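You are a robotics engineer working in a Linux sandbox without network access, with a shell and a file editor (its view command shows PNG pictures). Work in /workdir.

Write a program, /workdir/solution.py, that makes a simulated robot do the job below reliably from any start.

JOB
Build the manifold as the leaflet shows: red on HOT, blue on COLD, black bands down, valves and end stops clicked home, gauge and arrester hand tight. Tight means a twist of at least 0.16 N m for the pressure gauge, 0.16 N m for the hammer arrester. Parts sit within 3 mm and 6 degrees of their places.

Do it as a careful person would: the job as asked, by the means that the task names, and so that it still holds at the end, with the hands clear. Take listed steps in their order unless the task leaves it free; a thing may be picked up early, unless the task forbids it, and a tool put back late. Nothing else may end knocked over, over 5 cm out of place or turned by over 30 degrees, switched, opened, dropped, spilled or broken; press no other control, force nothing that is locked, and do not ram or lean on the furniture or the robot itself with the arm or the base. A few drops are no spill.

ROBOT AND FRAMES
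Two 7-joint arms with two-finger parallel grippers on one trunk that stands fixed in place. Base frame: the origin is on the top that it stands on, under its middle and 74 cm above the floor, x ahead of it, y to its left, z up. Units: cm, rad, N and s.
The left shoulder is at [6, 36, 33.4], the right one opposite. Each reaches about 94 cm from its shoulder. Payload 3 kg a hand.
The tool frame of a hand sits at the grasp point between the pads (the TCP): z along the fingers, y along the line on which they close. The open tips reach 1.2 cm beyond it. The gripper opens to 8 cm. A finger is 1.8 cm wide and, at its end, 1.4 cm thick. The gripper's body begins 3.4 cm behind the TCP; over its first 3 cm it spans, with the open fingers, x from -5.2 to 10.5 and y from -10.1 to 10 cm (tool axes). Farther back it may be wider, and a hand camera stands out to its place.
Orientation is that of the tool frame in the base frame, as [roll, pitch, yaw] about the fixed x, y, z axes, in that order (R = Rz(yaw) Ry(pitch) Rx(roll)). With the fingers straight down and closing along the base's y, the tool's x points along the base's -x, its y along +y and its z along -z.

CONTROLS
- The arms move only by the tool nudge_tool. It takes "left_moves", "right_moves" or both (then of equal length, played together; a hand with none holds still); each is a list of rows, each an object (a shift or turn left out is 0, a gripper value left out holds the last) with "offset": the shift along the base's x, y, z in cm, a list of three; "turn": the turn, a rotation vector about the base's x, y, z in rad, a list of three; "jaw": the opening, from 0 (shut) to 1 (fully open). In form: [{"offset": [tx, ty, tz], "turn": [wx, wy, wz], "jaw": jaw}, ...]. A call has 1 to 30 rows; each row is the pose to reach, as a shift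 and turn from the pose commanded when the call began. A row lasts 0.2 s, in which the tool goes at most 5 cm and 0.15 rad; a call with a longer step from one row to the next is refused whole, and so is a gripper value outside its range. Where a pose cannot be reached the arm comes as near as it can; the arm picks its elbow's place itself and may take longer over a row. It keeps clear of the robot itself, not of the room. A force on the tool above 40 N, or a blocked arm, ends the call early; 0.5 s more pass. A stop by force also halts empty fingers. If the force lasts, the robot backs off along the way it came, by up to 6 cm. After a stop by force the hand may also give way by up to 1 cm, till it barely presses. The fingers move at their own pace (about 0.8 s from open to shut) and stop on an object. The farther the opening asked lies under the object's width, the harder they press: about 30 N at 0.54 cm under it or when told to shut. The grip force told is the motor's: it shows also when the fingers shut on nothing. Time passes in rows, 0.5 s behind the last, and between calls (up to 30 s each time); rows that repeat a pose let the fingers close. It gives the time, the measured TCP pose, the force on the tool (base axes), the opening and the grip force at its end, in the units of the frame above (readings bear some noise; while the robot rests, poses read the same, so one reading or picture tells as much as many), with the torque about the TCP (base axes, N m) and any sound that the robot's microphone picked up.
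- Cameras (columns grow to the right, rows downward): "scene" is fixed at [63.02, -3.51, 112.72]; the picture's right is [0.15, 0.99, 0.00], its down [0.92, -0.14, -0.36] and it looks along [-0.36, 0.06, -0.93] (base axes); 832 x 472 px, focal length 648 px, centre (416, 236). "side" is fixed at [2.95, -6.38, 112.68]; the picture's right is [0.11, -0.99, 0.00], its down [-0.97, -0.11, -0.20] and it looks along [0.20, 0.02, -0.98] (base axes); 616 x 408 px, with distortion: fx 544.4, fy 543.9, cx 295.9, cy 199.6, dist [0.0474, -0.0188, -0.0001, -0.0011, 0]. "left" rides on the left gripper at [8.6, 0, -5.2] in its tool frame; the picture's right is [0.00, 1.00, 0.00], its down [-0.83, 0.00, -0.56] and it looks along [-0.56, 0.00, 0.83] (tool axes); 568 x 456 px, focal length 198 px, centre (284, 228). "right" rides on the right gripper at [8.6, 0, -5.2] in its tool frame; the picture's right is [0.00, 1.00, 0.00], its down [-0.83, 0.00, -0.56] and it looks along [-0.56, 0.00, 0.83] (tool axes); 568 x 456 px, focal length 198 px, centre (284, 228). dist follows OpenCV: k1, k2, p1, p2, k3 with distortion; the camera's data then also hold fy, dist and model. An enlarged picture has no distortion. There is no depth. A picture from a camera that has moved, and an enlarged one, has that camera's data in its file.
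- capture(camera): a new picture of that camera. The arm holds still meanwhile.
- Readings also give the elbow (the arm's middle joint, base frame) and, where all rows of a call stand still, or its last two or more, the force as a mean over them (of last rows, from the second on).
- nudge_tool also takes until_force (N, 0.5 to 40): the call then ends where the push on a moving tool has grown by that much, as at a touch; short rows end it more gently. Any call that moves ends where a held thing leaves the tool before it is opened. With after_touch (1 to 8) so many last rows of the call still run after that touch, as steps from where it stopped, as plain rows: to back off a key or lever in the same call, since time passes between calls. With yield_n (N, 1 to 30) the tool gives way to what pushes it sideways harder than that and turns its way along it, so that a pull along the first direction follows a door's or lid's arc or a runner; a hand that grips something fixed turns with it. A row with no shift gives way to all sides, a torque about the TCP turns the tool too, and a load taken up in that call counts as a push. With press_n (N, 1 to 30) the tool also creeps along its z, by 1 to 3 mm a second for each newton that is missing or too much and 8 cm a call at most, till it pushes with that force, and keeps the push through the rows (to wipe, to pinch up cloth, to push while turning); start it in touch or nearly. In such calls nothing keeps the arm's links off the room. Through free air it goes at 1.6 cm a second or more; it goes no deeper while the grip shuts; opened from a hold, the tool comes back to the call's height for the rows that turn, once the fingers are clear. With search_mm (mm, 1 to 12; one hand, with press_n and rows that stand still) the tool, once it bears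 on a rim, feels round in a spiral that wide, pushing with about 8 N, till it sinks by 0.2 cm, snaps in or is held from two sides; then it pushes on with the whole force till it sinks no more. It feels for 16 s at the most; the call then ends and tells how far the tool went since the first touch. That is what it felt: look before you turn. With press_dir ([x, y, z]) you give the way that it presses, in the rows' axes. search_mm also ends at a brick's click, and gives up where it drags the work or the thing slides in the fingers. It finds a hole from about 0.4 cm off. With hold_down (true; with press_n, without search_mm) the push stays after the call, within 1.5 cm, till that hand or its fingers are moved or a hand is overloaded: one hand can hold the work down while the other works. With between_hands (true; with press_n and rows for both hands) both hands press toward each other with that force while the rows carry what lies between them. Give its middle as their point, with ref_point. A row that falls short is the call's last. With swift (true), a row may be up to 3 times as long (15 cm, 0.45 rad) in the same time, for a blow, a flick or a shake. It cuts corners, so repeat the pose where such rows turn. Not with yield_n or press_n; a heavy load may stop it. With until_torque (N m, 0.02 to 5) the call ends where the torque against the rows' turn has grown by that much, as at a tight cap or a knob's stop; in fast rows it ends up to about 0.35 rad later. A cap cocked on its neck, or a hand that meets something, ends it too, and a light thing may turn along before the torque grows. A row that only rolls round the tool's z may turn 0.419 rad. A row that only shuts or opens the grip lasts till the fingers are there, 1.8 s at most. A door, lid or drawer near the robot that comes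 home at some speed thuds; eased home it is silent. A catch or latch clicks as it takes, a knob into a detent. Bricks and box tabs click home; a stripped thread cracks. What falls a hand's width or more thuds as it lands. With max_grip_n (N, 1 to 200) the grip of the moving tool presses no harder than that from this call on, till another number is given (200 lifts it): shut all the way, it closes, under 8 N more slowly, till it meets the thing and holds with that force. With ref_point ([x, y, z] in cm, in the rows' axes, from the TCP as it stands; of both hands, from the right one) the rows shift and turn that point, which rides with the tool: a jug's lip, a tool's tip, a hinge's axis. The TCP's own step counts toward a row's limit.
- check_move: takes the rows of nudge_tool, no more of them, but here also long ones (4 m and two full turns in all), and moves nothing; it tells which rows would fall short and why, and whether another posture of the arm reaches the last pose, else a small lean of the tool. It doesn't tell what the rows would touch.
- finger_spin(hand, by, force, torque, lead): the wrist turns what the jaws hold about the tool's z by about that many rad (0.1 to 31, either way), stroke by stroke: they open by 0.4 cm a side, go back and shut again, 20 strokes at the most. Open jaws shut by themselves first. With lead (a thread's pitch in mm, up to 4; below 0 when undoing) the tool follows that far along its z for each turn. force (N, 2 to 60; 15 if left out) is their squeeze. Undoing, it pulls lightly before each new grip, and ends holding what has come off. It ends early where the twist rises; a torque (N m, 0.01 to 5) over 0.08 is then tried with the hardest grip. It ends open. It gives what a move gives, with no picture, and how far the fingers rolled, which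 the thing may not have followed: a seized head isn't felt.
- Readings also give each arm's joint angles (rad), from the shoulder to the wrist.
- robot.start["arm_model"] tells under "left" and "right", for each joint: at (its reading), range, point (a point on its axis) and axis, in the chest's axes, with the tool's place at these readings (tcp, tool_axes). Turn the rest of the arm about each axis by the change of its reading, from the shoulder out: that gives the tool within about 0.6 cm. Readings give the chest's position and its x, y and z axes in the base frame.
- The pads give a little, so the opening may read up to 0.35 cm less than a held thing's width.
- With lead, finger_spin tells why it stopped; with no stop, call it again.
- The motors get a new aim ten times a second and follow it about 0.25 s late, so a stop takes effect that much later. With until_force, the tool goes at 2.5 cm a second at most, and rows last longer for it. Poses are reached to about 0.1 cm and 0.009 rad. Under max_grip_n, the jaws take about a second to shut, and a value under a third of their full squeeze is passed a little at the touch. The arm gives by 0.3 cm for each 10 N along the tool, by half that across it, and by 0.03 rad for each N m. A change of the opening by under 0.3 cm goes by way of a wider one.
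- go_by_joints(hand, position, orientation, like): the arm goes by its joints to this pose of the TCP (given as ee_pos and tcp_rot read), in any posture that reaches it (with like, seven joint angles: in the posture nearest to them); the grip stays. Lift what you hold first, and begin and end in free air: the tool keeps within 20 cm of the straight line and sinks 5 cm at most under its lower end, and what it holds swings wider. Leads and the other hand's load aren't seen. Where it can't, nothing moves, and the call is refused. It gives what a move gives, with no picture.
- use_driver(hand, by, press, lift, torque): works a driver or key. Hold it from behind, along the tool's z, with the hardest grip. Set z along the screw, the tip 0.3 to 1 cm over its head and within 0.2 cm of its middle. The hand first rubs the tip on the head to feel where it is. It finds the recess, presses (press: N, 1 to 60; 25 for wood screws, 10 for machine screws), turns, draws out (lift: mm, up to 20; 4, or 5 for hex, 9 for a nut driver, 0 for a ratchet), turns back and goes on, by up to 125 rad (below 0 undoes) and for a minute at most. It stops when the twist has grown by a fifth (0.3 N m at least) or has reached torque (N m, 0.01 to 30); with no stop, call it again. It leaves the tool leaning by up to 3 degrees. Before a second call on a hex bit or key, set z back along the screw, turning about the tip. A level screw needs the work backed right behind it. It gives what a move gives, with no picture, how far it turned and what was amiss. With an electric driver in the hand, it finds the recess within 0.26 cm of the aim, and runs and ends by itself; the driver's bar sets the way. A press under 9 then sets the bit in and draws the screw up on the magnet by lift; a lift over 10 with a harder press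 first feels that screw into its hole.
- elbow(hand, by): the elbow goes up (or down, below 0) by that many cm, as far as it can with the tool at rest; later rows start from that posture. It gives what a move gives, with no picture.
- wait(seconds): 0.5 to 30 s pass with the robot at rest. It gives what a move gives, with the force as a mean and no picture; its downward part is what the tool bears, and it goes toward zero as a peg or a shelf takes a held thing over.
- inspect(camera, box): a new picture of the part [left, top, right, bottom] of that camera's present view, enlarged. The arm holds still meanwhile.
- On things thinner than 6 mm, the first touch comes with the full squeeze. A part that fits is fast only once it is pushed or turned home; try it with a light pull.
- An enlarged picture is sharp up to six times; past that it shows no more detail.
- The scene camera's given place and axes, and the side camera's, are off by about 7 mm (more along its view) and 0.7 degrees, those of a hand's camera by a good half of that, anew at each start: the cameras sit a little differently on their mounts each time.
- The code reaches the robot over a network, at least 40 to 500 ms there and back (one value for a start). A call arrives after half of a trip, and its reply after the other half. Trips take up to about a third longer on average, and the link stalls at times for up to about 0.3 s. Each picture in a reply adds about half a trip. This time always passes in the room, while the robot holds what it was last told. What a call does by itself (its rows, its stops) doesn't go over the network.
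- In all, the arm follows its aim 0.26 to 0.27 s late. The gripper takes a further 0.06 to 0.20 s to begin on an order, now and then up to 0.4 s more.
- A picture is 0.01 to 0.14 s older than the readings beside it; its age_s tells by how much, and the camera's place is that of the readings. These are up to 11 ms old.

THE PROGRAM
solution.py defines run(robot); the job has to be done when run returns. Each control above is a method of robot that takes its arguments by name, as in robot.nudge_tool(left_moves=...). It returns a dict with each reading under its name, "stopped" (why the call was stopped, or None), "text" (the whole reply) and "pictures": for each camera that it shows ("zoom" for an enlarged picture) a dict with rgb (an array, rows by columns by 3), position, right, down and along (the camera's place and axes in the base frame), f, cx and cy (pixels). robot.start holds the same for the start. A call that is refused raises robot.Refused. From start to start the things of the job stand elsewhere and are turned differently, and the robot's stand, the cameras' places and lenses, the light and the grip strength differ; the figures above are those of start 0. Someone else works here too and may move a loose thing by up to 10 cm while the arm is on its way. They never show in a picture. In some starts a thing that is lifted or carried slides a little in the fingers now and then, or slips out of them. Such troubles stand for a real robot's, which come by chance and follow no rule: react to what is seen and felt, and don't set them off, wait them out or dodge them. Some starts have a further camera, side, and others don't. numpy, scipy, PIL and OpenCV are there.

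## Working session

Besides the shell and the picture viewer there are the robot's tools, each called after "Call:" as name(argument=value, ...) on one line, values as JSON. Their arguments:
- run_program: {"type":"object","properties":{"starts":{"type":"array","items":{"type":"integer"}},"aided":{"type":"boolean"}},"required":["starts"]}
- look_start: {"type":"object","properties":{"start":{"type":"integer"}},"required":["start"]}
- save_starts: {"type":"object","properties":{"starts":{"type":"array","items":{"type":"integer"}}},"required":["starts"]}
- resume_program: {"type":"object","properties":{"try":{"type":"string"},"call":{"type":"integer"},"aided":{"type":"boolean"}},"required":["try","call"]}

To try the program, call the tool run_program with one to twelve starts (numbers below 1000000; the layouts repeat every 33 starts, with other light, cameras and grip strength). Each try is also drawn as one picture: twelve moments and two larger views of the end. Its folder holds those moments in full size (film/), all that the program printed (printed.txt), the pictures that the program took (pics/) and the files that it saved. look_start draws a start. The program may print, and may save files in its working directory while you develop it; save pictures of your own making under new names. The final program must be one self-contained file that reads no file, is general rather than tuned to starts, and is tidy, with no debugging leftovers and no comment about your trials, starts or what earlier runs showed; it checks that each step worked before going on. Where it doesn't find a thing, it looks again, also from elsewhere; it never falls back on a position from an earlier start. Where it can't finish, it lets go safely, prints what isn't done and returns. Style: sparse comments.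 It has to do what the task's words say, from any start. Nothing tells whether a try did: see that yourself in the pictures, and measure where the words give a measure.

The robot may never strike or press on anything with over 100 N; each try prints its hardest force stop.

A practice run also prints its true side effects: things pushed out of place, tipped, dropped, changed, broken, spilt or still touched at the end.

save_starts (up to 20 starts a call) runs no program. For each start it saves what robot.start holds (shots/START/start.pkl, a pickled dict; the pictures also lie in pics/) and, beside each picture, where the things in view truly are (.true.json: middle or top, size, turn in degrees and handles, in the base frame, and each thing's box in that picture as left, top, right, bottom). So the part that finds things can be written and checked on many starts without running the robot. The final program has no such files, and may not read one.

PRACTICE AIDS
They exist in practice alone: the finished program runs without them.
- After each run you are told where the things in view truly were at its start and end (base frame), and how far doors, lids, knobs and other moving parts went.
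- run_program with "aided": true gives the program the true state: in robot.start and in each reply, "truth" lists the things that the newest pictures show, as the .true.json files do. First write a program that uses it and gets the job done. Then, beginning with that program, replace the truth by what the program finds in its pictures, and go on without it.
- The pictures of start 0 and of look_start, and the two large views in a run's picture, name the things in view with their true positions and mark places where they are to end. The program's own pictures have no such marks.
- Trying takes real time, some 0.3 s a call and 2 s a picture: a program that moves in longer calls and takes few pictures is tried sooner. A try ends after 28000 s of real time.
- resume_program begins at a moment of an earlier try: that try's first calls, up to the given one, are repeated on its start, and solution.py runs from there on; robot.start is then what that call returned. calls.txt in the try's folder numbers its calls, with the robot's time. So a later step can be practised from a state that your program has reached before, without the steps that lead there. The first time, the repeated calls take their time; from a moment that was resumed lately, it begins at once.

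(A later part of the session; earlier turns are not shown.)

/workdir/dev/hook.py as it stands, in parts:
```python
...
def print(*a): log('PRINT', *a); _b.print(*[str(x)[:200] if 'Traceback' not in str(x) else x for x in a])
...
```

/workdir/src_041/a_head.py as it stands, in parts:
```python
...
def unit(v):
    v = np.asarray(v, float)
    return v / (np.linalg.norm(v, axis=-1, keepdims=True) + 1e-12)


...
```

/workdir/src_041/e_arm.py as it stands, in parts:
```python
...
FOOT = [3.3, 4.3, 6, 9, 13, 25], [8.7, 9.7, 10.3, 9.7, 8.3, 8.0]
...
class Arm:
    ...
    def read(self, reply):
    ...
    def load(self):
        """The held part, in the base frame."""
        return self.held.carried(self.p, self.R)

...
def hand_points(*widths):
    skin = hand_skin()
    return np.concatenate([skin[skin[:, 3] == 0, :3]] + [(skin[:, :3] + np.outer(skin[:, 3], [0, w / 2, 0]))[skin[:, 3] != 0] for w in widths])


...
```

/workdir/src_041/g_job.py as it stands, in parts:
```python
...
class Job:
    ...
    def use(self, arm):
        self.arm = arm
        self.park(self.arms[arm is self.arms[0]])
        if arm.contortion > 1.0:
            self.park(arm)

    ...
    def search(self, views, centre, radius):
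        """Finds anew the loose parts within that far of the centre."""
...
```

Call:
run_program(starts=[21,23,54,56], aided=true)

```text
start 21: the program ran to its end; ended at 85 s after 400 calls; force stops 0; side effects: none; picture: runs/042_start21/film.png
truly, at the start (base frame, cm): red riser pipe middle [50.0, -39.5, 4.8], turned -90.0 degrees; blue riser pipe middle [50.0, -32.5, 4.8], turned -90.0 degrees; blue riser pipe middle [50.0, -25.5, 4.8], turned -90.0 degrees; red riser pipe middle [42.5, -39.5, 4.8], turned -90.0 degrees; blue riser pipe middle [42.5, -32.5, 4.8], turned -90.0 degrees; red riser pipe middle [42.5, -25.5, 4.8], turned -90.0 degrees; red stop valve middle [28.5, 34.0, 3.9], turned -90.0 degrees; blue stop valve middle [28.5, 27.0, 3.9], turned -90.0 degrees; blue stop valve middle [29.2, 16.9, 3.9], turned -23.0 degrees; blue stop valve middle [36.0, 27.0, 3.9], turned -90.0 degrees; red stop valve middle [36.0, 20.0, 3.9], turned -90.0 degrees; push-fit end stop middle [25.8, -21.9, 2.2], turned 142.0 degrees; push-fit end stop middle [23.4, -29.8, 2.2], turned 176.0 degrees; push-fit end stop middle [17.2, -37.2, 1.3], turned 36.0 degrees; push-fit end stop middle [31.3, -21.9, 2.2], turned 102.0 degrees; push-fit end stop middle [35.8, -31.1, 2.2], turned -126.0 degrees
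truly, at the end (base frame, cm): red riser pipe middle [50.0, -39.5, 4.8], turned -90.0 degrees; blue riser pipe middle [50.0, -32.5, 4.8], turned -90.0 degrees; blue riser pipe middle [50.0, -25.5, 4.8], turned -90.0 degrees; red riser pipe middle [42.5, -39.5, 4.8], turned -90.0 degrees; blue riser pipe middle [42.5, -32.5, 4.8], turned -90.0 degrees; red riser pipe middle [42.5, -25.5, 4.8], turned -90.0 degrees; red stop valve middle [28.5, 34.0, 3.9], turned -90.0 degrees; blue stop valve middle [28.5, 27.0, 3.9], turned -90.0 degrees; blue stop valve middle [29.2, 16.9, 3.9], turned -23.0 degrees; red stop valve middle [37.8, 34.7, 3.9], turned -125.0 degrees; blue stop valve middle [36.0, 27.0, 3.9], turned -90.0 degrees; red stop valve middle [36.0, 20.0, 3.9], turned -90.0 degrees; push-fit end stop middle [25.8, -21.9, 2.2], turned 142.0 degrees; push-fit end stop middle [23.4, -29.8, 2.2], turned 176.0 degrees; push-fit end stop middle [17.2, -37.2, 1.3], turned 36.0 degrees; push-fit end stop middle [31.3, -21.9, 2.2], turned 102.0 degrees
row 3 (row 3: the arm would meet the robot's body; short by 5.4 cm and 0.0 rad; no clear posture reaches the last pose from here)

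start 23: the program ran to its end; ended at 103 s after 401 calls; force stops 0; side effects: none; picture: runs/042_start23/film.png
truly, at the start (base frame, cm): red riser pipe middle [50.0, -39.5, 4.8], turned -90.0 degrees; blue riser pipe middle [50.0, -32.5, 4.8], turned -90.0 degrees; blue riser pipe middle [50.0, -25.5, 4.8], turned -90.0 degrees; red riser pipe middle [42.5, -39.5, 4.8], turned -90.0 degrees; blue riser pipe middle [42.5, -32.5, 4.8], turned -90.0 degrees; red riser pipe middle [42.5, -25.5, 4.8], turned -90.0 degrees; red stop valve middle [27.6, 34.5, 3.9], turned 107.0 degrees; blue stop valve middle [26.2, 24.7, 3.9], turned 33.0 degrees; blue stop valve middle [28.2, 17.9, 3.9], turned 121.0 degrees; red stop valve middle [37.3, 36.0, 3.9], turned -154.0 degrees; blue stop valve middle [39.3, 27.9, 3.9], turned -82.0 degrees; red stop valve middle [36.0, 20.0, 3.9], turned -90.0 degrees; push-fit end stop middle [14.9, -22.6, 1.3], turned 100.0 degrees; push-fit end stop middle [29.3, -33.1, 2.2], turned 105.0 degrees; push-fit end stop middle [16.8, -35.8, 1.3], turned -54.0 degrees; push-fit end stop middle [36.0, -26.7, 2.2], turned -69.0 degrees
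truly, at the end (base frame, cm): red riser pipe middle [50.0, -39.5, 4.8], turned -90.0 degrees; blue riser pipe middle [50.0, -32.5, 4.8], turned -90.0 degrees; blue riser pipe middle [50.0, -25.5, 4.8], turned -90.0 degrees; red riser pipe middle [42.5, -39.5, 4.8], turned -90.0 degrees; blue riser pipe middle [42.5, -32.5, 4.8], turned -90.0 degrees; red riser pipe middle [42.5, -25.5, 4.8], turned -90.0 degrees; red stop valve middle [27.6, 34.5, 3.9], turned 107.0 degrees; blue stop valve middle [26.2, 24.7, 3.9], turned 33.0 degrees; blue stop valve middle [28.2, 17.9, 3.9], turned 121.0 degrees; red stop valve middle [37.3, 36.0, 3.9], turned -154.0 degrees; blue stop valve middle [39.3, 27.9, 3.9], turned -82.0 degrees; red stop valve middle [36.0, 20.0, 3.9], turned -90.0 degrees; push-fit end stop middle [14.9, -22.6, 1.3], turned 100.0 degrees; push-fit end stop middle [29.3, -33.1, 2.2], turned 105.0 degrees; push-fit end stop middle [16.8, -35.8, 1.3], turned -54.0 degrees; push-fit end stop middle [36.0, -26.7, 2.2], turned -69.0 degrees
row 3 (row 3: the arm would meet the robot's body; short by 7.3 cm and 0.0 rad; no clear posture reaches the last pose from here)

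start 54: the program ran to its end; ended at 90 s after 399 calls; force stops 0; side effects: none; picture: runs/042_start54/film.png
truly, at the start (base frame, cm): red riser pipe middle [50.0, -39.5, 4.8], turned -90.0 degrees; blue riser pipe middle [50.0, -32.5, 4.8], turned -90.0 degrees; blue riser pipe middle [50.0, -25.5, 4.8], turned -90.0 degrees; red riser pipe middle [42.5, -39.5, 4.8], turned -90.0 degrees; blue riser pipe middle [42.5, -32.5, 4.8], turned -90.0 degrees; red riser pipe middle [42.5, -25.5, 4.8], turned -90.0 degrees; red stop valve middle [28.5, 34.0, 3.9], turned -90.0 degrees; blue stop valve middle [28.5, 27.0, 3.9], turned -90.0 degrees; blue stop valve middle [29.2, 16.9, 3.9], turned -23.0 degrees; red stop valve middle [37.8, 34.7, 3.9], turned -125.0 degrees; blue stop valve middle [36.0, 27.0, 3.9], turned -90.0 degrees; red stop valve middle [36.0, 20.0, 3.9], turned -90.0 degrees; push-fit end stop middle [25.8, -21.9, 2.2], turned 142.0 degrees; push-fit end stop middle [23.4, -29.8, 2.2], turned 176.0 degrees; push-fit end stop middle [17.2, -37.2, 1.3], turned 36.0 degrees; push-fit end stop middle [31.3, -21.9, 2.2], turned 102.0 degrees
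truly, at the end (base frame, cm): red riser pipe middle [50.0, -39.5, 4.8], turned -90.0 degrees; blue riser pipe middle [50.0, -32.5, 4.8], turned -90.0 degrees; blue riser pipe middle [50.0, -25.5, 4.8], turned -90.0 degrees; red riser pipe middle [42.5, -39.5, 4.8], turned -90.0 degrees; blue riser pipe middle [42.5, -32.5, 4.8], turned -90.0 degrees; red riser pipe middle [42.5, -25.5, 4.8], turned -90.0 degrees; red stop valve middle [28.5, 34.0, 3.9], turned -90.0 degrees; blue stop valve middle [28.5, 27.0, 3.9], turned -90.0 degrees; blue stop valve middle [29.2, 16.9, 3.9], turned -23.0 degrees; red stop valve middle [37.8, 34.7, 3.9], turned -125.0 degrees; blue stop valve middle [36.0, 27.0, 3.9], turned -90.0 degrees; red stop valve middle [36.0, 20.0, 3.9], turned -90.0 degrees; push-fit end stop middle [25.8, -21.9, 2.2], turned 142.0 degrees; push-fit end stop middle [23.4, -29.8, 2.2], turned 176.0 degrees; push-fit end stop middle [17.2, -37.2, 1.3], turned 36.0 degrees; push-fit end stop middle [31.3, -21.9, 2.2], turned 102.0 degrees
row 3 (row 3: the arm would meet the robot's body; short by 5.4 cm and 0.0 rad; no clear posture reaches the last pose from here)

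start 56: the program ran to its end; ended at 92 s after 400 calls; force stops 0; side effects: none; picture: runs/042_start56/film.png
truly, at the start (base frame, cm): red riser pipe middle [50.0, -39.5, 4.8], turned -90.0 degrees; blue riser pipe middle [50.0, -32.5, 4.8], turned -90.0 degrees; blue riser pipe middle [50.0, -25.5, 4.8], turned -90.0 degrees; red riser pipe middle [42.5, -39.5, 4.8], turned -90.0 degrees; blue riser pipe middle [42.5, -32.5, 4.8], turned -90.0 degrees; red riser pipe middle [42.5, -25.5, 4.8], turned -90.0 degrees; red stop valve middle [27.6, 34.5, 3.9], turned 107.0 degrees; blue stop valve middle [26.2, 24.7, 3.9], turned 33.0 degrees; blue stop valve middle [28.2, 17.9, 3.9], turned 121.0 degrees; red stop valve middle [37.3, 36.0, 3.9], turned -154.0 degrees; blue stop valve middle [39.3, 27.9, 3.9], turned -82.0 degrees; red stop valve middle [36.0, 20.0, 3.9], turned -90.0 degrees; push-fit end stop middle [14.9, -22.6, 1.3], turned 100.0 degrees; push-fit end stop middle [29.3, -33.1, 2.2], turned 105.0 degrees; push-fit end stop middle [16.8, -35.8, 1.3], turned -54.0 degrees; push-fit end stop middle [36.0, -26.7, 2.2], turned -69.0 degrees
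truly, at the end (base frame, cm): red riser pipe middle [50.0, -39.5, 4.8], turned -90.0 degrees; blue riser pipe middle [50.0, -32.5, 4.8], turned -90.0 degrees; blue riser pipe middle [50.0, -25.5, 4.8], turned -90.0 degrees; red riser pipe middle [42.5, -39.5, 4.8], turned -90.0 degrees; blue riser pipe middle [42.5, -32.5, 4.8], turned -90.0 degrees; red riser pipe middle [42.5, -25.5, 4.8], turned -90.0 degrees; red stop valve middle [27.6, 34.5, 3.9], turned 107.0 degrees; blue stop valve middle [26.2, 24.7, 3.9], turned 33.0 degrees; blue stop valve middle [28.2, 17.9, 3.9], turned 121.0 degrees; red stop valve middle [37.3, 36.0, 3.9], turned -154.0 degrees; blue stop valve middle [39.3, 27.9, 3.9], turned -82.0 degrees; red stop valve middle [36.0, 20.0, 3.9], turned -90.0 degrees; push-fit end stop middle [14.9, -22.6, 1.3], turned 100.0 degrees; push-fit end stop middle [29.3, -33.1, 2.2], turned 105.0 degrees; push-fit end stop middle [16.8, -35.8, 1.3], turned -54.0 degrees; push-fit end stop middle [36.0, -26.7, 2.2], turned -69.0 degrees
row 3 (row 3: the arm would meet the robot's body; short by 7.3 cm and 0.0 rad; no clear posture reaches the last pose from here)
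```

```bash
cd /workdir; cat > dev/t_probe.py <<'EOF'
exec(open('/workdir/dev/rv.py').read())
import re
rows=[]
for f in glob.glob('/workdir/runs/042_*/probe.pkl'):
    for w,az,psi,t,lat,h,a,b,R,txt in pickle.load(open(f,'rb')):
        m=re.search(r'row (\d): (.*?); short by ([\d.]+) cm',txt)
        if m and m[1]=='3' and 'body' in m[2]: rows.append((w,az,psi,t,lat,h,b+unit(a-b)*float(m[3]),R,float(m[3])))
arm=Arm(FakeRobot,'right'); print(arm.shoulder,len(rows))
out=[]
for w,az,psi,t,lat,h,p,R,s in rows:
    pts=hand_points(w); W=pts@R.T+p-arm.shoulder*[1,1,0]; r=np.hypot(W[:,0],W[:,1]); m=r-np.interp(W[:,2],*FOOT); k=m.argmin()
    out.append((w,az,psi,t,lat,h,m[k],*pts[k],r[k],W[k,2],s))
out=np.array(out); pickle.dump((rows,out),open('/workdir/dev/probe.pkl','wb'))
import matplotlib; matplotlib.use('Agg')
EOF
sed -i '$d' dev/t_probe.py; cat >> dev/t_probe.py <<'EOF'
np.set_printoptions(precision=2,suppress=True,linewidth=170)
for lo in np.arange(-.8,.8,.2):
    s=[]
    for t0 in np.arange(.7,1.1,.1):
        k=(out[:,2]>=lo)&(out[:,2]<lo+.2)&(out[:,3]>=t0)&(out[:,3]<t0+.1); s.append('%5.2f %5.2f %5.2f |'%tuple(np.percentile(out[k,6],[5,50,95])))
    print('%.1f'%lo,*s)
print(out[np.argsort(-out[:,6])[:200:12]])
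print(sorted(set(np.round(out[:,-1],1)))[:40])
EOF
python3 dev/t_probe.py
```

```text
[  6.   -36.01  33.39] 1556Traceback (most recent call last):
  File "/workdir/dev/t_probe.py", line 18, in <module>
    k=(out[:,2]>=lo)&(out[:,2]<lo+.2)&(out[:,3]>=t0)&(out[:,3]<t0+.1); s.append('%5.2f %5.2f %5.2f |'%tuple(np.percentile(out[k,6],[5,50,95])))
                                                                                                            ~~~~~~~~~~~~~^^^^^^^^^^^^^^^^^^^^
    return _quantile_unchecked(
        a, q, axis, out, overwrite_input, method, keepdims, weights)
    return _ureduce(a,
                    func=_quantile_ureduce_func,
    ...<5 lines>...
                    overwrite_input=overwrite_input,
                    method=method)
    r = func(a, **kwargs)
    result = _quantile(arr,
                       quantiles=q,
    ...<2 lines>...
                       out=out,
                       weights=wgt)
    slices_having_nans = np.isnan(arr[-1, ...])
                                  ~~~^^^^^^^^^
IndexError: index -1 is out of bounds for axis 0 with size 0
```

```bash
cd /workdir; sed -i 's/np.arange(.7,1.1,.1)/(.7,.8,.9,1.)/; s/np.arange(-.8,.8,.2)/np.arange(-4,4)*.2/' dev/t_probe.py; python3 dev/t_probe.py
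```

```text
[  6.   -36.01  33.39] 1556
-0.8 -0.64 -0.08  0.54 | -0.41  0.12  0.85 | -0.48  0.18  1.15 | -1.09  0.53  1.10 |
-0.6 -0.73 -0.04  0.39 | -0.47 -0.04  0.65 | -0.58  0.02  1.02 | -0.54  0.12  1.21 |
-0.4 -0.57 -0.16  0.25 | -0.52 -0.10  0.17 | -0.34 -0.04  0.71 | -0.37  0.53  1.21 |
-0.2 -0.54 -0.19  0.10 | -0.37 -0.08  0.21 | -0.28  0.05  0.35 | -0.18  0.37  1.17 |
0.0 -0.56 -0.18  0.13 | -0.40 -0.09  0.24 | -0.20  0.04  0.55 | -0.12  0.27  1.31 |
0.2 -0.42 -0.14  0.23 | -0.40 -0.11  0.21 | -0.19  0.09  0.72 | -0.05  0.80  1.42 |
0.4 -0.45 -0.15  0.22 | -0.19  0.07  0.57 | -0.08  0.23  1.37 | -0.09  1.02  1.50 |
0.6 -0.44  0.04  0.75 | -0.21  0.20  1.02 | -0.06  0.43  1.44 | -0.25  0.92  1.69 |
[[ 8.    0.26  0.56  0.97 -2.95  3.26  1.9   0.9   5.4   1.2  10.61  3.32  6.9 ]
 [ 8.    0.16  0.42  1.01 -2.33  2.95  1.55  0.9   5.4   1.2  10.25  3.08  6.3 ]
 [ 8.    0.02  0.64  0.99  1.26  3.45  1.43 10.8   1.6  -3.4   9.7  14.34  7.9 ]
 [ 3.6  -0.03  0.54  1.03 -1.6   3.25  1.4   0.9   3.2   1.2  10.2   3.4   6.1 ]
 [ 8.   -0.13  0.71  0.99 -1.64  3.48  1.35  0.9   5.4   1.2  10.31  3.57  7.6 ]
 [ 5.8   0.17  0.72  0.9  -2.22  3.06  1.29  1.05  5.5  -0.8  11.02  4.38  6.7 ]
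 [ 3.6  -0.17  0.54  1.08 -2.77  3.36  1.25  0.9   3.2   1.2  10.23  3.58  5.5 ]
 [ 5.8  -0.07 -0.23  1.09  2.59  3.13  1.19  0.9  -4.3   1.2   9.96  3.37  5.4 ]
 [ 8.    0.11  0.56  1.08 -0.32  3.99  1.14  0.9   5.4   1.2  10.76  4.22  7.6 ]
 [ 8.    0.21 -0.38  0.99  1.26  3.34  1.1  10.8  -1.6  -3.4   9.37 14.24  6.1 ]
 [ 5.8   0.13 -0.57  0.96  1.98  2.99  1.06  0.9  -4.3   1.2   9.76  3.04  6.  ]
 [ 3.6   0.3  -0.34  1.05  0.33  3.69  1.04  0.9  -3.2   1.2  10.31  3.88  6.1 ]
 [ 8.   -0.13 -0.51  0.97  1.94  3.49  1.01  0.9  -5.4   1.2   9.96  3.55  6.4 ]
 [ 3.6   0.07 -0.79  1.   -1.46  3.46  0.98  0.9  -3.2   1.2   9.94  3.56  7.9 ]
 [ 5.8  -0.13  0.7   1.01 -0.79  3.87  0.94  0.9   4.3   1.2  10.34  4.    7.5 ]
 [ 5.8   0.14 -0.42  0.97  1.31  3.89  0.91  0.9  -4.3   1.2  10.25  3.94  6.3 ]
 [ 8.    0.17 -0.78  1.05  2.2   3.67  0.88  0.9  -5.4   1.2  10.14  3.86  7.4 ]]
[np.float64(3.7), np.float64(3.8), np.float64(3.9), np.float64(4.0), np.float64(4.1), np.float64(4.2), np.float64(4.3), np.float64(4.4), np.float64(4.5), np.float64(4.6), np.float64(4.7), np.float64(4.8), np.float64(4.9), np.float64(5.0), np.float64(5.1), np.float64(5.2), np.float64(5.3), np.float64(5.4), np.float64(5.5), np.float64(5.6), np.float64(5.7), np.float64(5.8), np.float64(5.9), np.float64(6.0), np.float64(6.1), np.float64(6.2), np.float64(6.3), np.float64(6.4), np.float64(6.5), np.float64(6.6), np.float64(6.7), np.float64(6.8), np.float64(6.9), np.float64(7.0), np.float64(7.1), np.float64(7.2), np.float64(7.3), np.float64(7.4), np.float64(7.5), np.float64(7.6)]
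```

```bash
cd /workdir; cat > dev/t_probe2.py <<'EOF'
exec(open('/workdir/dev/rv.py').read())
rows,out=pickle.load(open('/workdir/dev/probe.pkl','rb')); np.set_printoptions(precision=1,suppress=True,linewidth=170)
P=[];Wl=[]
for w,az,psi,t,lat,h,p,R,s in rows:
    pts=hand_points(w); P.append(pts); Wl.append(pts@R.T+p-[6,-36,0])
P=np.concatenate(P);W=np.concatenate(Wl); r=np.hypot(W[:,0],W[:,1]); b=np.arctan2(W[:,1],W[:,0])
for name,sel in (('finger',(P[:,2]>-3.45)&(abs(P[:,0])<1.1)),('palm',(abs(P[:,1])>6.7)&(P[:,2]<-3.45)),('cam',P[:,0]>9)):
    print(name, np.arange(-5,5)*.2+.1)
    for z in range(0,17):
        k=sel&(W[:,2]>=z)&(W[:,2]<z+1)&(r<12.5)
        if k.any(): print('%2d'%z,np.array([r[k&(b>=a)&(b<a+.2)].min(initial=np.nan if not (k&(b>=a)&(b<a+.2)).any() else 99) for a in np.arange(-5,5)*.2]))
EOF
python3 dev/t_probe2.py
```

```text
finger [-0.9 -0.7 -0.5 -0.3 -0.1  0.1  0.3  0.5  0.7  0.9]
 0 [ 8.4  8.   8.1  8.5  8.2  8.4  9.1  9.   9.  11.4]
 1 [7.8 7.7 7.9 8.  8.1 8.  8.5 8.4 8.4 9.9]
 2 [7.5 7.5 7.6 7.7 7.9 7.7 8.5 8.4 8.6 9.3]
 3 [ 9.   9.   9.2  9.3  9.2  9.5  9.4  9.7  9.9 10. ]
 4 [ 9.3  9.5  9.8 10.  10.1 10.1 10.3 10.4 10.4 11. ]
 5 [10.9 10.8 10.8 10.9 10.8 10.9 11.1 11.2 11.1 11.5]
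 6 [12.2 11.9 12.1 11.7 11.8 11.6 12.1 12.3  nan  nan]
palm [-0.9 -0.7 -0.5 -0.3 -0.1  0.1  0.3  0.5  0.7  0.9]
 1 [ nan 12.3 12.3  nan  nan  nan  nan  nan  nan  nan]
 2 [11.7 11.7 11.6 12.3  nan  nan  nan 12.2 12.1 12.3]
 3 [10.9 11.  11.  11.6 12.4  nan 12.  11.9 11.9 11.7]
 4 [10.1 10.1 10.5 10.9 11.5 12.  11.5 11.  11.1 11. ]
 5 [10.1  9.6  9.6  9.9 10.7 11.4 10.6 10.1 10.2 10.3]
 6 [ 9.2  9.3 10.  10.2 10.4 10.3 10.   9.8 10.  10.4]
 7 [10.7 10.4 10.5 10.7 11.5 11.9 10.8 10.2 10.9 11.2]
 8 [10.1 10.2 10.8 10.8 12.5 11.1 10.5 10.4 10.8 10.9]
 9 [11.3 10.9 11.  11.2  nan 12.  11.3 11.2 11.6 11.4]
10 [12.2 11.8 11.8 12.1  nan  nan 12.2 12.1 12.4 12.3]
cam [-0.9 -0.7 -0.5 -0.3 -0.1  0.1  0.3  0.5  0.7  0.9]
10 [ nan 10.1  8.7  8.9  9.1  9.2  9.2  9.5  9.5  nan]
11 [11.7  8.6  7.8  7.8  8.1  8.2  8.3  8.4  8.4  nan]
12 [ 9.3  7.9  7.8  7.9  8.   8.2  8.3  8.3  8.6 10.8]
13 [11.7  7.6  7.5  7.7  8.1  8.2  8.3  8.4  8.6  nan]
14 [nan 8.1 7.9 7.9 8.1 8.2 8.2 8.4 8.4 nan]
15 [nan 9.3 8.3 8.9 9.1 9.1 9.2 9.4 9.6 nan]
16 [ nan 10.2  9.8 10.1 10.1 10.2 10.5 10.9 11.5  nan]
```

```bash
cd /workdir; cat > dev/t_probe3.py <<'EOF'
exec(open('/workdir/dev/rv.py').read())
rows,out=pickle.load(open('/workdir/dev/probe.pkl','rb')); np.set_printoptions(precision=2,suppress=True,linewidth=170)
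W=[]
for w,az,psi,t,lat,h,p,R,s in rows:
    q=hand_points(w)@R.T+p-[6,-36,0]; W.append(q[np.argsort(np.hypot(q[:,0],q[:,1])-np.interp(q[:,2],*FOOT))[:120]])
W=np.array(W); Z=[2.6,3.3,4.3,6,9,11,14]
def mg(x):
    return (np.hypot(W[...,0]-x[0],W[...,1]-x[1])-np.interp(W[...,2],Z,x[2:9])).min(1)
x0=np.array([0,.5,7.8,9.3,10,10.3,9.7,8.4,8.2])
for fix in (1,0):
    f=least_squares(lambda x:np.r_[mg(x),.3*(x-x0),100*fix*x[0]],x0,loss='soft_l1',f_scale=.2); m=mg(f.x); print(f.x,np.percentile(m,[1,5,25,50,75,95,99]))
k=np.argsort(-m)[:60:5]; print(np.c_[out[k,:6],m[k]])
for lo in np.arange(-4,4)*.2:
    print('%.1f'%lo,*['%5.2f %5.2f %5.2f |'%tuple(np.percentile(m[(out[:,2]>=lo)&(out[:,2]<lo+.2)&(out[:,3]>=t0)&(out[:,3]<t0+.1)],[5,50,95])) for t0 in (.7,.8,.9,1.)])
EOF
python3 dev/t_probe3.py
```

```text
[ 0.    0.62  8.27 10.18 10.25  9.88  9.82  8.37  8.29] [-0.45 -0.23 -0.08 -0.    0.07  0.21  0.33]
[0.6  0.6  7.74 9.63 9.7  9.17 9.93 7.77 7.7 ] [-0.44 -0.19 -0.07 -0.    0.07  0.21  0.33]
[[ 3.6  -0.21  0.73  0.7  -1.32  3.57  0.66]
 [ 8.    0.16  0.42  1.01 -2.33  2.95  0.37]
 [ 5.8   0.1  -0.52  0.71  2.92  2.19  0.34]
 [ 3.6   0.15  0.51  0.83 -2.59  2.58  0.33]
 [ 5.8  -0.1   0.06  1.04  2.24  2.94  0.3 ]
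 [ 3.6  -0.04 -0.43  0.98  2.45  3.04  0.28]
 [ 5.8   0.21  0.64  1.08 -1.97  2.57  0.27]
 [ 5.8  -0.02 -0.63  0.78  2.1   2.91  0.26]
 [ 3.6  -0.22  0.72  0.82 -0.73  2.04  0.26]
 [ 3.6  -0.26 -0.71  1.   -0.49  2.51  0.25]
 [ 3.6  -0.22  0.35  0.73 -2.84  3.62  0.24]
 [ 8.    0.2  -0.55  0.72  0.72  3.25  0.23]]
-0.8 -0.16  0.09  0.34 | -0.36  0.02  0.17 | -0.40 -0.03  0.19 | -0.32 -0.03  0.22 |
-0.6 -0.15  0.04  0.25 | -0.14 -0.01  0.17 | -0.28 -0.04  0.19 | -0.40 -0.01  0.19 |
-0.4 -0.15  0.01  0.17 | -0.09 -0.02  0.11 | -0.09 -0.01  0.14 | -0.15 -0.00  0.19 |
-0.2 -0.13 -0.02  0.09 | -0.13 -0.00  0.09 | -0.14 -0.00  0.13 | -0.14 -0.01  0.21 |
0.0 -0.14 -0.02  0.07 | -0.12 -0.02  0.07 | -0.13  0.01  0.13 | -0.17  0.01  0.20 |
0.2 -0.16 -0.01  0.15 | -0.13 -0.03  0.18 | -0.12 -0.03  0.12 | -0.16 -0.01  0.17 |
0.4 -0.16  0.04  0.25 | -0.14 -0.02  0.25 | -0.38 -0.04  0.15 | -0.17 -0.00  0.16 |
0.6 -0.27  0.06  0.36 | -0.39  0.07  0.25 | -0.35  0.03  0.27 | -0.37  0.04  0.21 |
```

```bash
cd /workdir && wc -l src/*.py && cat mk.sh && cat dev/ed.py && cat src/e_arm.py
```

```text
   67 src/a_head.py
  127 src/b_view.py
  407 src/c_parts.py
  138 src/d_board.py
  271 src/e_arm.py
  192 src/f_plan.py
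  596 src/g_job.py
 1798 total
#!/bin/sh
cd /workdir; cat src/[a-y]_*.py dev/hook.py "$@" > solution.py; python3 -c "import solution" 
class Ed:
    def __init__(s,name):
        import glob
        s.p=glob.glob(f'/workdir/src/{name}*.py')[0]; s.s=open(s.p).read()
    def __call__(s,a,b,n=1):
        assert s.s.count(a)>=1,('MISSING',a)
        assert n==0 or s.s.count(a)==n,('COUNT',s.s.count(a),a)
        s.s=s.s.replace(a,b); open(s.p,'w').write(s.s)
    def between(s,a,b,new):
        i=s.s.index(a); j=s.s.index(b,i+len(a)) if b else len(s.s)
        s.s=s.s[:i]+new+s.s[j:]; open(s.p,'w').write(s.s)
# ---------------------------------------------------------------- the arms


FOOT = [3.3, 4.3, 6, 9, 13, 25], [8.7, 9.7, 10.3, 9.7, 8.3, 8.0]
TRUNK = [radius * heading(np.arange(16) * np.pi / 8) + [-1.5, 0, height] for radius, height in ((3, 120), (7, 12))]
STANDOFF, BERTHS = 8.0, (17, 22, 27)
WRIST = np.array([[r * np.cos(a), y, r * np.sin(a)] for y, r in zip(range(-12, 13, 3), [4, 5] + [5.6] * 5 + [5, 4]) for a in np.arange(12) * np.pi / 6])


class Setback(Exception):
    """Something went wrong that a new look at that place and a new try may mend."""

    def __init__(self, what, place=None):
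        super().__init__(what)
        self.place = place


class Stuck(Exception):
    """The job cannot be finished."""


class Arm:
    def __init__(self, robot, name):
        self.robot, self.name, self.camera = robot, name, Camera()
        self.shoulder = np.add(robot.start["chest position"], robot.start["arm_model"][name]["point"][1])
        self.side, self.neighbour = np.sign(self.shoulder[1]), self.shoulder * [1, -1, 1]
        self.rest = self.shoulder + [39, 14 * self.side, 11]
        self.held, self.heard, self.zero = None, "", np.zeros(3)
        self.read(robot.start)

    def read(self, reply):
        self.p = np.array(reply[f"{self.name}_ee_pos"], float)
        self.R = Rot.from_euler("xyz", reply[f"{self.name}_tcp_rot"]).as_matrix()
        self.force = np.array(reply.get(f"{self.name}_mean force", reply[f"{self.name}_contact_force"]), float)
        self.moment = np.array(reply[f"{self.name}_moment"], float)
        self.width, self.stopped = reply[f"{self.name}_width"], str(reply.get("stopped") or "")
        self.joints = np.array(reply[f"{self.name}_joint angles"])
        self.heard += str(reply.get("heard", ""))

    def rows(self, poses):
        rows, last = [], np.zeros(3)
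        for p, R in poses:
            short = rotvec(R @ self.R.T)
            last = min(short, short - 2 * np.pi * unit(short), key=lambda way: np.linalg.norm(way - last))
            rows.append({"offset": (p - self.p).tolist(), "turn": last.tolist()})
        return rows

    def move(self, p=None, R=None, pace=4.0, rest=0, opening=None, **options):
        """One straight leg, reckoned from the measured pose; tells whether it ran to its end."""
        p, R = self.p if p is None else p, self.R if R is None else R
        shift, roll = p - self.p, rotvec(R @ self.R.T)
        count = int(max(np.linalg.norm(shift) / pace, np.linalg.norm(roll) / 0.14)) + 1
        if count + rest > 30:
            return (self.move(self.p + shift / 2, turn(roll / 2) @ self.R, pace, 0, opening, **options)
                    and self.move(p, R, pace, rest, opening, **options))
        shares = np.minimum(np.arange(1, count + rest + 1) / count, 1)
        rows = self.rows((self.p + share * shift, turn(share * roll) @ self.R) for share in shares)
        if opening is not None:
            rows = [dict(row, jaw=float(np.clip(opening / 8, 0, 1))) for row in rows]
        self.read(self.robot.nudge_tool(**{f"{self.name}_moves": rows}, **options))
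        if self.held and (self.width < GRIPS[self.held.shape].width - 0.6 or "left the tool" in self.stopped):
            lost, self.held = self.load, None
            raise Setback(f"the {lost.shape.name} slipped out of the fingers", lost.middle)
        return not self.stopped

    def home_in(self, p, R, tolerance=0.04):
        for _ in range(6):
            there = np.linalg.norm(self.p - p) < tolerance and np.linalg.norm(rotvec(R @ self.R.T)) < tolerance / 5
            if there or np.linalg.norm(self.force) > 6:
                break
            self.move(p, R, pace=1.0, rest=2)

    def lower(self, p, R, above, below):
        """Goes down with care, squares up that far above the pose and goes on to below it; tells whether it met nothing."""
        self.zero = self.force
        if self.move(p + UP * above, R, pace=0.5, until_force=3):
            self.home_in(p + UP * above, R)
            self.zero = self.force
            self.move(p - UP * below, R, pace=0.15, rest=2, until_force=3)
        return not self.stopped

    def press(self, force, p=None, R=None, rest=4, **options):
        self.move(p, R, rest=rest, press_n=force, press_dir=[0, 0, -1], **options)

    def unload(self):
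        for _ in range(8):
            push = self.force - self.zero
            if np.linalg.norm(push) < 1.2:
                break
            self.move(self.p + np.clip(push * [0.015, 0.015, 0.025], -0.4, 0.4), rest=2)

    def is_caught(self, travel=0.34):
        """Whether the held part withstands a light pull within that much travel."""
        self.unload()
        rise = 0.0
        while rise < travel - 0.01 and (self.zero - self.force)[2] < 5:
            self.move(self.p + UP * 0.17, rest=2)
            rise += 0.17
        pull = (self.zero - self.force)[2]
        self.move(self.p - UP * rise, rest=2)
        return pull >= 5

    def jaws(self, opening):
        self.move(opening=opening, rest=2)

    @property
    def load(self):
        """The held part, in the base frame."""
        return self.held.carried(self.p, self.R)

    @property
    def contortion(self):
        return max(abs(self.joints[2]), abs(self.joints[4]) / 2)

    def unwind(self):
        """Back to the elbow-up posture, with the tool where it is."""
        like = [-self.side * bearing(self.p - self.shoulder), 0, 0, 2.1, 0, 1.1, 0]
        try:
            self.read(self.robot.go_by_joints(hand=self.name, position=self.p.tolist(), orientation=Rot.from_matrix(self.R).as_euler("xyz").tolist(), like=like))
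        except self.robot.Refused as refusal:
            print(f"The {self.name} arm keeps its posture: {refusal}")

    def can_follow(self, poses):
        return f"{self.name} hand would fall short" not in self.robot.check_move(**{f"{self.name}_moves": self.rows(poses)})

    def look(self, point=None, half=None):
        """A picture from the hand; with a point, enlarged to that far around it."""
        eye, axes = self.camera.place(self.p, self.R)
        if point is None:
            picture = self.robot.capture(camera=self.name)["pictures"][self.name]
        else:
            whole = self.robot.start["pictures"][self.name]
            size, local = np.array(whole["rgb"].shape[1::-1]), (point - eye) @ axes
            span = size / size[1] * np.clip(1.15 * half * whole["f"] / local[2], size[1] / 12, size[1] / 2 - 1)
            centre = np.clip(size / 2 + whole["f"] * local[:2] / local[2], span, size - span)
            corners = np.r_[centre - span, centre + span].astype(int).tolist()
            picture = self.robot.inspect(camera=self.name, box=corners)["pictures"]["zoom"]
        return View(self.camera, self.p, self.R, self.width, picture)

    def wrist(self, p, R):
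        """Where the wrist joint lies, and the way from it to the hand's axis."""
        along = R[..., 2]
        out = unit((p - 20.7 * along - self.shoulder) * [1, 1, 0])
        out = unit(out - (out * along).sum(-1, keepdims=True) * along)
        return p - 20.7 * along - 8.8 * out, out

    def posture(self, p, R):
        """The wrist's distance from the shoulder, the hand's roll from the middle of its range, and the arm's bearing."""
        centre, out = self.wrist(p, R)
        roll = np.arctan2(-(out * R[..., 1]).sum(-1), -(out * R[..., 0]).sum(-1))
        return np.linalg.norm(centre - self.shoulder, axis=-1), wrap(roll + self.side * np.pi / 4), bearing(centre - self.shoulder)

    def wrist_room(self, bench, p, R):
        centre, out = self.wrist(p, R)
        return bench.room(WRIST, centre, frame(R[:, :, 2], out), wide=True)

    def margin(self, points, p, R):
        """For each tool pose, how far points that ride with the tool stay from the zones kept free round the arms' feet."""
        offset = p - np.where(p[:, 1:2] * self.side > 0, self.shoulder, self.neighbour) * [1, 1, 0]
        margins, near = np.full(len(p), 9.0), np.linalg.norm(offset[:, :2], axis=1) < 28
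        x, y, z = np.moveaxis(ride(points, offset[near], R[near]), -1, 0)
        margins[near] = (np.hypot(x, y) - np.interp(z, *FOOT)).min(1)
        return margins

    def strain(self, p, R):
        """Zero in an easy posture, infinite out of reach."""
        distance, roll, towards = self.posture(p, R)
        centre, out = self.wrist(p, R)
        dip = (np.arccos(np.minimum((distance ** 2 + 475) / (78.6 * distance), 1)) + 0.21
               - np.arcsin((centre[..., 2] - self.shoulder[2]) / distance))
        bend = np.cos(dip) * (heading(towards) * out).sum(-1) - np.sin(dip) * out[..., 2]
        nearest = np.minimum(distance, np.linalg.norm(centre - STANDOFF * R[..., 2] - self.shoulder, axis=-1) + 0.5)
        apart = np.minimum(*(np.linalg.norm((p - back * R[..., 2] - self.neighbour)[..., :2], axis=-1) for back in (20.7, 20.7 + STANDOFF)))
        limits = [(np.abs(roll), 2.1, 2.7), (-nearest, -25.5, -22), (distance, 62, 71), (-self.side * p[..., 1], 0, 24), (-bend, 0.1, 0.5),
                  (-apart, -29, -21.5)]
        return 0.1 * np.abs(roll) + sum(np.where(value < most, 2 * ramp(value, easy, most), np.inf) for value, easy, most in limits)

    def outside(self, p, R, radius, start=None):
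        """The point, pushed away from the arm's own foot till it is that far off and the elbow does not shut on the way there."""
        steps = p + np.outer(np.arange(0, 30, 0.5), unit((p - self.shoulder) * [1, 1, 0]))
        shares = np.linspace(0.25, 1, 4)[:, None]
        passed = steps[None] if start is None else start + shares[..., None] * (steps - start)
        easy = (self.posture(passed, R)[0] > 21.5 + 0.8 * shares).all(0)
        return steps[np.argmax(easy & (np.linalg.norm((steps - self.shoulder)[:, :2], axis=1) >= radius))]

    def routes(self, p, R, bench):
        """Legs up, across as low as is safe, and down, ever farther round the arm's own foot; the wrist rolls the way that it can."""
        ends = (self.p, self.R), (p, R)
        (_, roll0, bearing0), (_, roll1, bearing1) = (self.posture(*end) for end in ends)
        yaw, expected = bearing(self.R[:, 1]) - np.pi / 2, roll1 - roll0 + wrap(bearing1 - bearing0)
        half_turn = (expected + wrap(bearing(R[:, 1]) - bearing(self.R[:, 1]) - expected)) / 2
        halfway = tool(yaw + half_turn, np.arcsin((self.R[2, 0] + R[2, 0]) / 2))
        points = np.concatenate([hand_points(self.width), *self.held.hulls()]) if self.held else hand_points(0.0, 4.0, 8.0)
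        for berth in BERTHS:
            for height in np.arange(8.0, 44.0, 2.0):
                up, over = ((self.outside(np.r_[q[:2], max(q[2], height)], Q, berth, q), Q) for q, Q in ends)
                nearest = min(np.linalg.norm((q - self.shoulder)[:2]) for q, _ in (up, over))
                middle = self.outside((up[0] + over[0]) / 2, halfway, min(nearest + 8, 30))
                legs = [up, (middle, halfway), over]
                passed = along(legs)
                if min(bench.room(points, *passed, wide=True).min(), self.wrist_room(bench, *passed).min()) > 1.5 and self.margin(points, *passed).min() > 0.3:
                    break
            if abs(half_turn) < 0.7 and np.linalg.norm(middle - (up[0] + over[0]) / 2) < 1:
                del legs[1]
            if berth == BERTHS[0] or min(bench.room(points, *along(leg)).min() for leg in ((ends[0], up), (over, ends[1]))) > 0:
                yield berth, legs + [(p, R)]
            if nearest > BERTHS[-1]:
                return

    def follow(self, legs, opening=None):
        for p, R in legs:
            last = p is legs[-1][0]
            if last or np.linalg.norm(p - self.p) > 0.6 or np.linalg.norm(rotvec(R @ self.R.T)) > 0.03:
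                if not self.move(p, R, rest=2 * last, opening=opening if last else None):
                    raise Setback(f"the {self.name} arm was stopped on its way: {self.stopped}", self.p)
        if np.linalg.norm(p - self.p) > 1.0 or np.linalg.norm(rotvec(R @ self.R.T)) > 0.08:
            raise Setback(f"the {self.name} arm fell short")


def along(poses):
    """Places and axes on the straight legs between the poses."""
    passed = [(a + t * (b - a), turn(t * rotvec(B @ A.T)) @ A) for (a, A), (b, B) in zip(poses, poses[1:]) for t in np.linspace(0, 1, 20)]
    return [np.array(column) for column in zip(*passed)]


@cache
def hand_skin():
    """Points over the gripper with its fingers shut, and the side on which each moves as they open."""
    rows = []
    for k, corners in enumerate(hand_boxes(0.0)):
        low, high = corners.min(0), corners.max(0)
        step = 0.7 if k < 4 else 1.5 if k < 7 else 2.5
        grid = np.array(every(*(np.linspace(a, b, int((b - a) / step) + 2) for a, b in zip(low, high)))).T
        grid = grid[(np.isclose(grid, low) | np.isclose(grid, high)).any(1)]
        rows.append(np.c_[grid, np.full(len(grid), np.sign(high[1] + low[1]) * (k < 4))])
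    return np.concatenate(rows)


def hand_points(*widths):
    skin = hand_skin()
    return np.concatenate([skin[skin[:, 3] == 0, :3]] + [(skin[:, :3] + np.outer(skin[:, 3], [0, w / 2, 0]))[skin[:, 3] != 0] for w in widths])


def ride(points, p, R):
    return np.float32(points) @ np.float32(R).transpose(0, 2, 1) + np.float32(p)[:, None]


class Bench:
    """How high things stand over each place of the table."""
    LOW, CELL, SIZE = np.array([-20, -76]), 0.25, (480, 608)

    def __init__(self, hulls):
        self.bare = np.zeros(self.SIZE, np.float32)
        for hull in sorted(hulls, key=lambda hull: hull[:, 2].max()):
            corners = np.rint(((hull[:, :2] - self.LOW) / self.CELL - 0.5) * 8)[:, ::-1]
            cv2.fillConvexPoly(self.bare, cv2.convexHull(corners.astype(np.int32)), float(hull[:, 2].max()), shift=3)
        self.tight, self.wide = self.grown(0.3), self.grown(1.3)

    def grown(self, margin):
        return cv2.dilate(self.bare, np.uint8(ring(0, margin + 0.06, self.CELL) > 0))

    def height(self, image, points):
        cells = ((points[..., :2] - np.float32(self.LOW)) / self.CELL).astype(int)
        return image[cells[..., 0].clip(0, image.shape[0] - 1), cells[..., 1].clip(0, image.shape[1] - 1)]

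    def room(self, points, p, R, wide=False):
        """For each tool pose, the least gap under points that ride with the tool."""
        world = ride(points, p, R)
        return (world[..., 2] - self.height(self.wide if wide else self.tight, world)).min(1)
```

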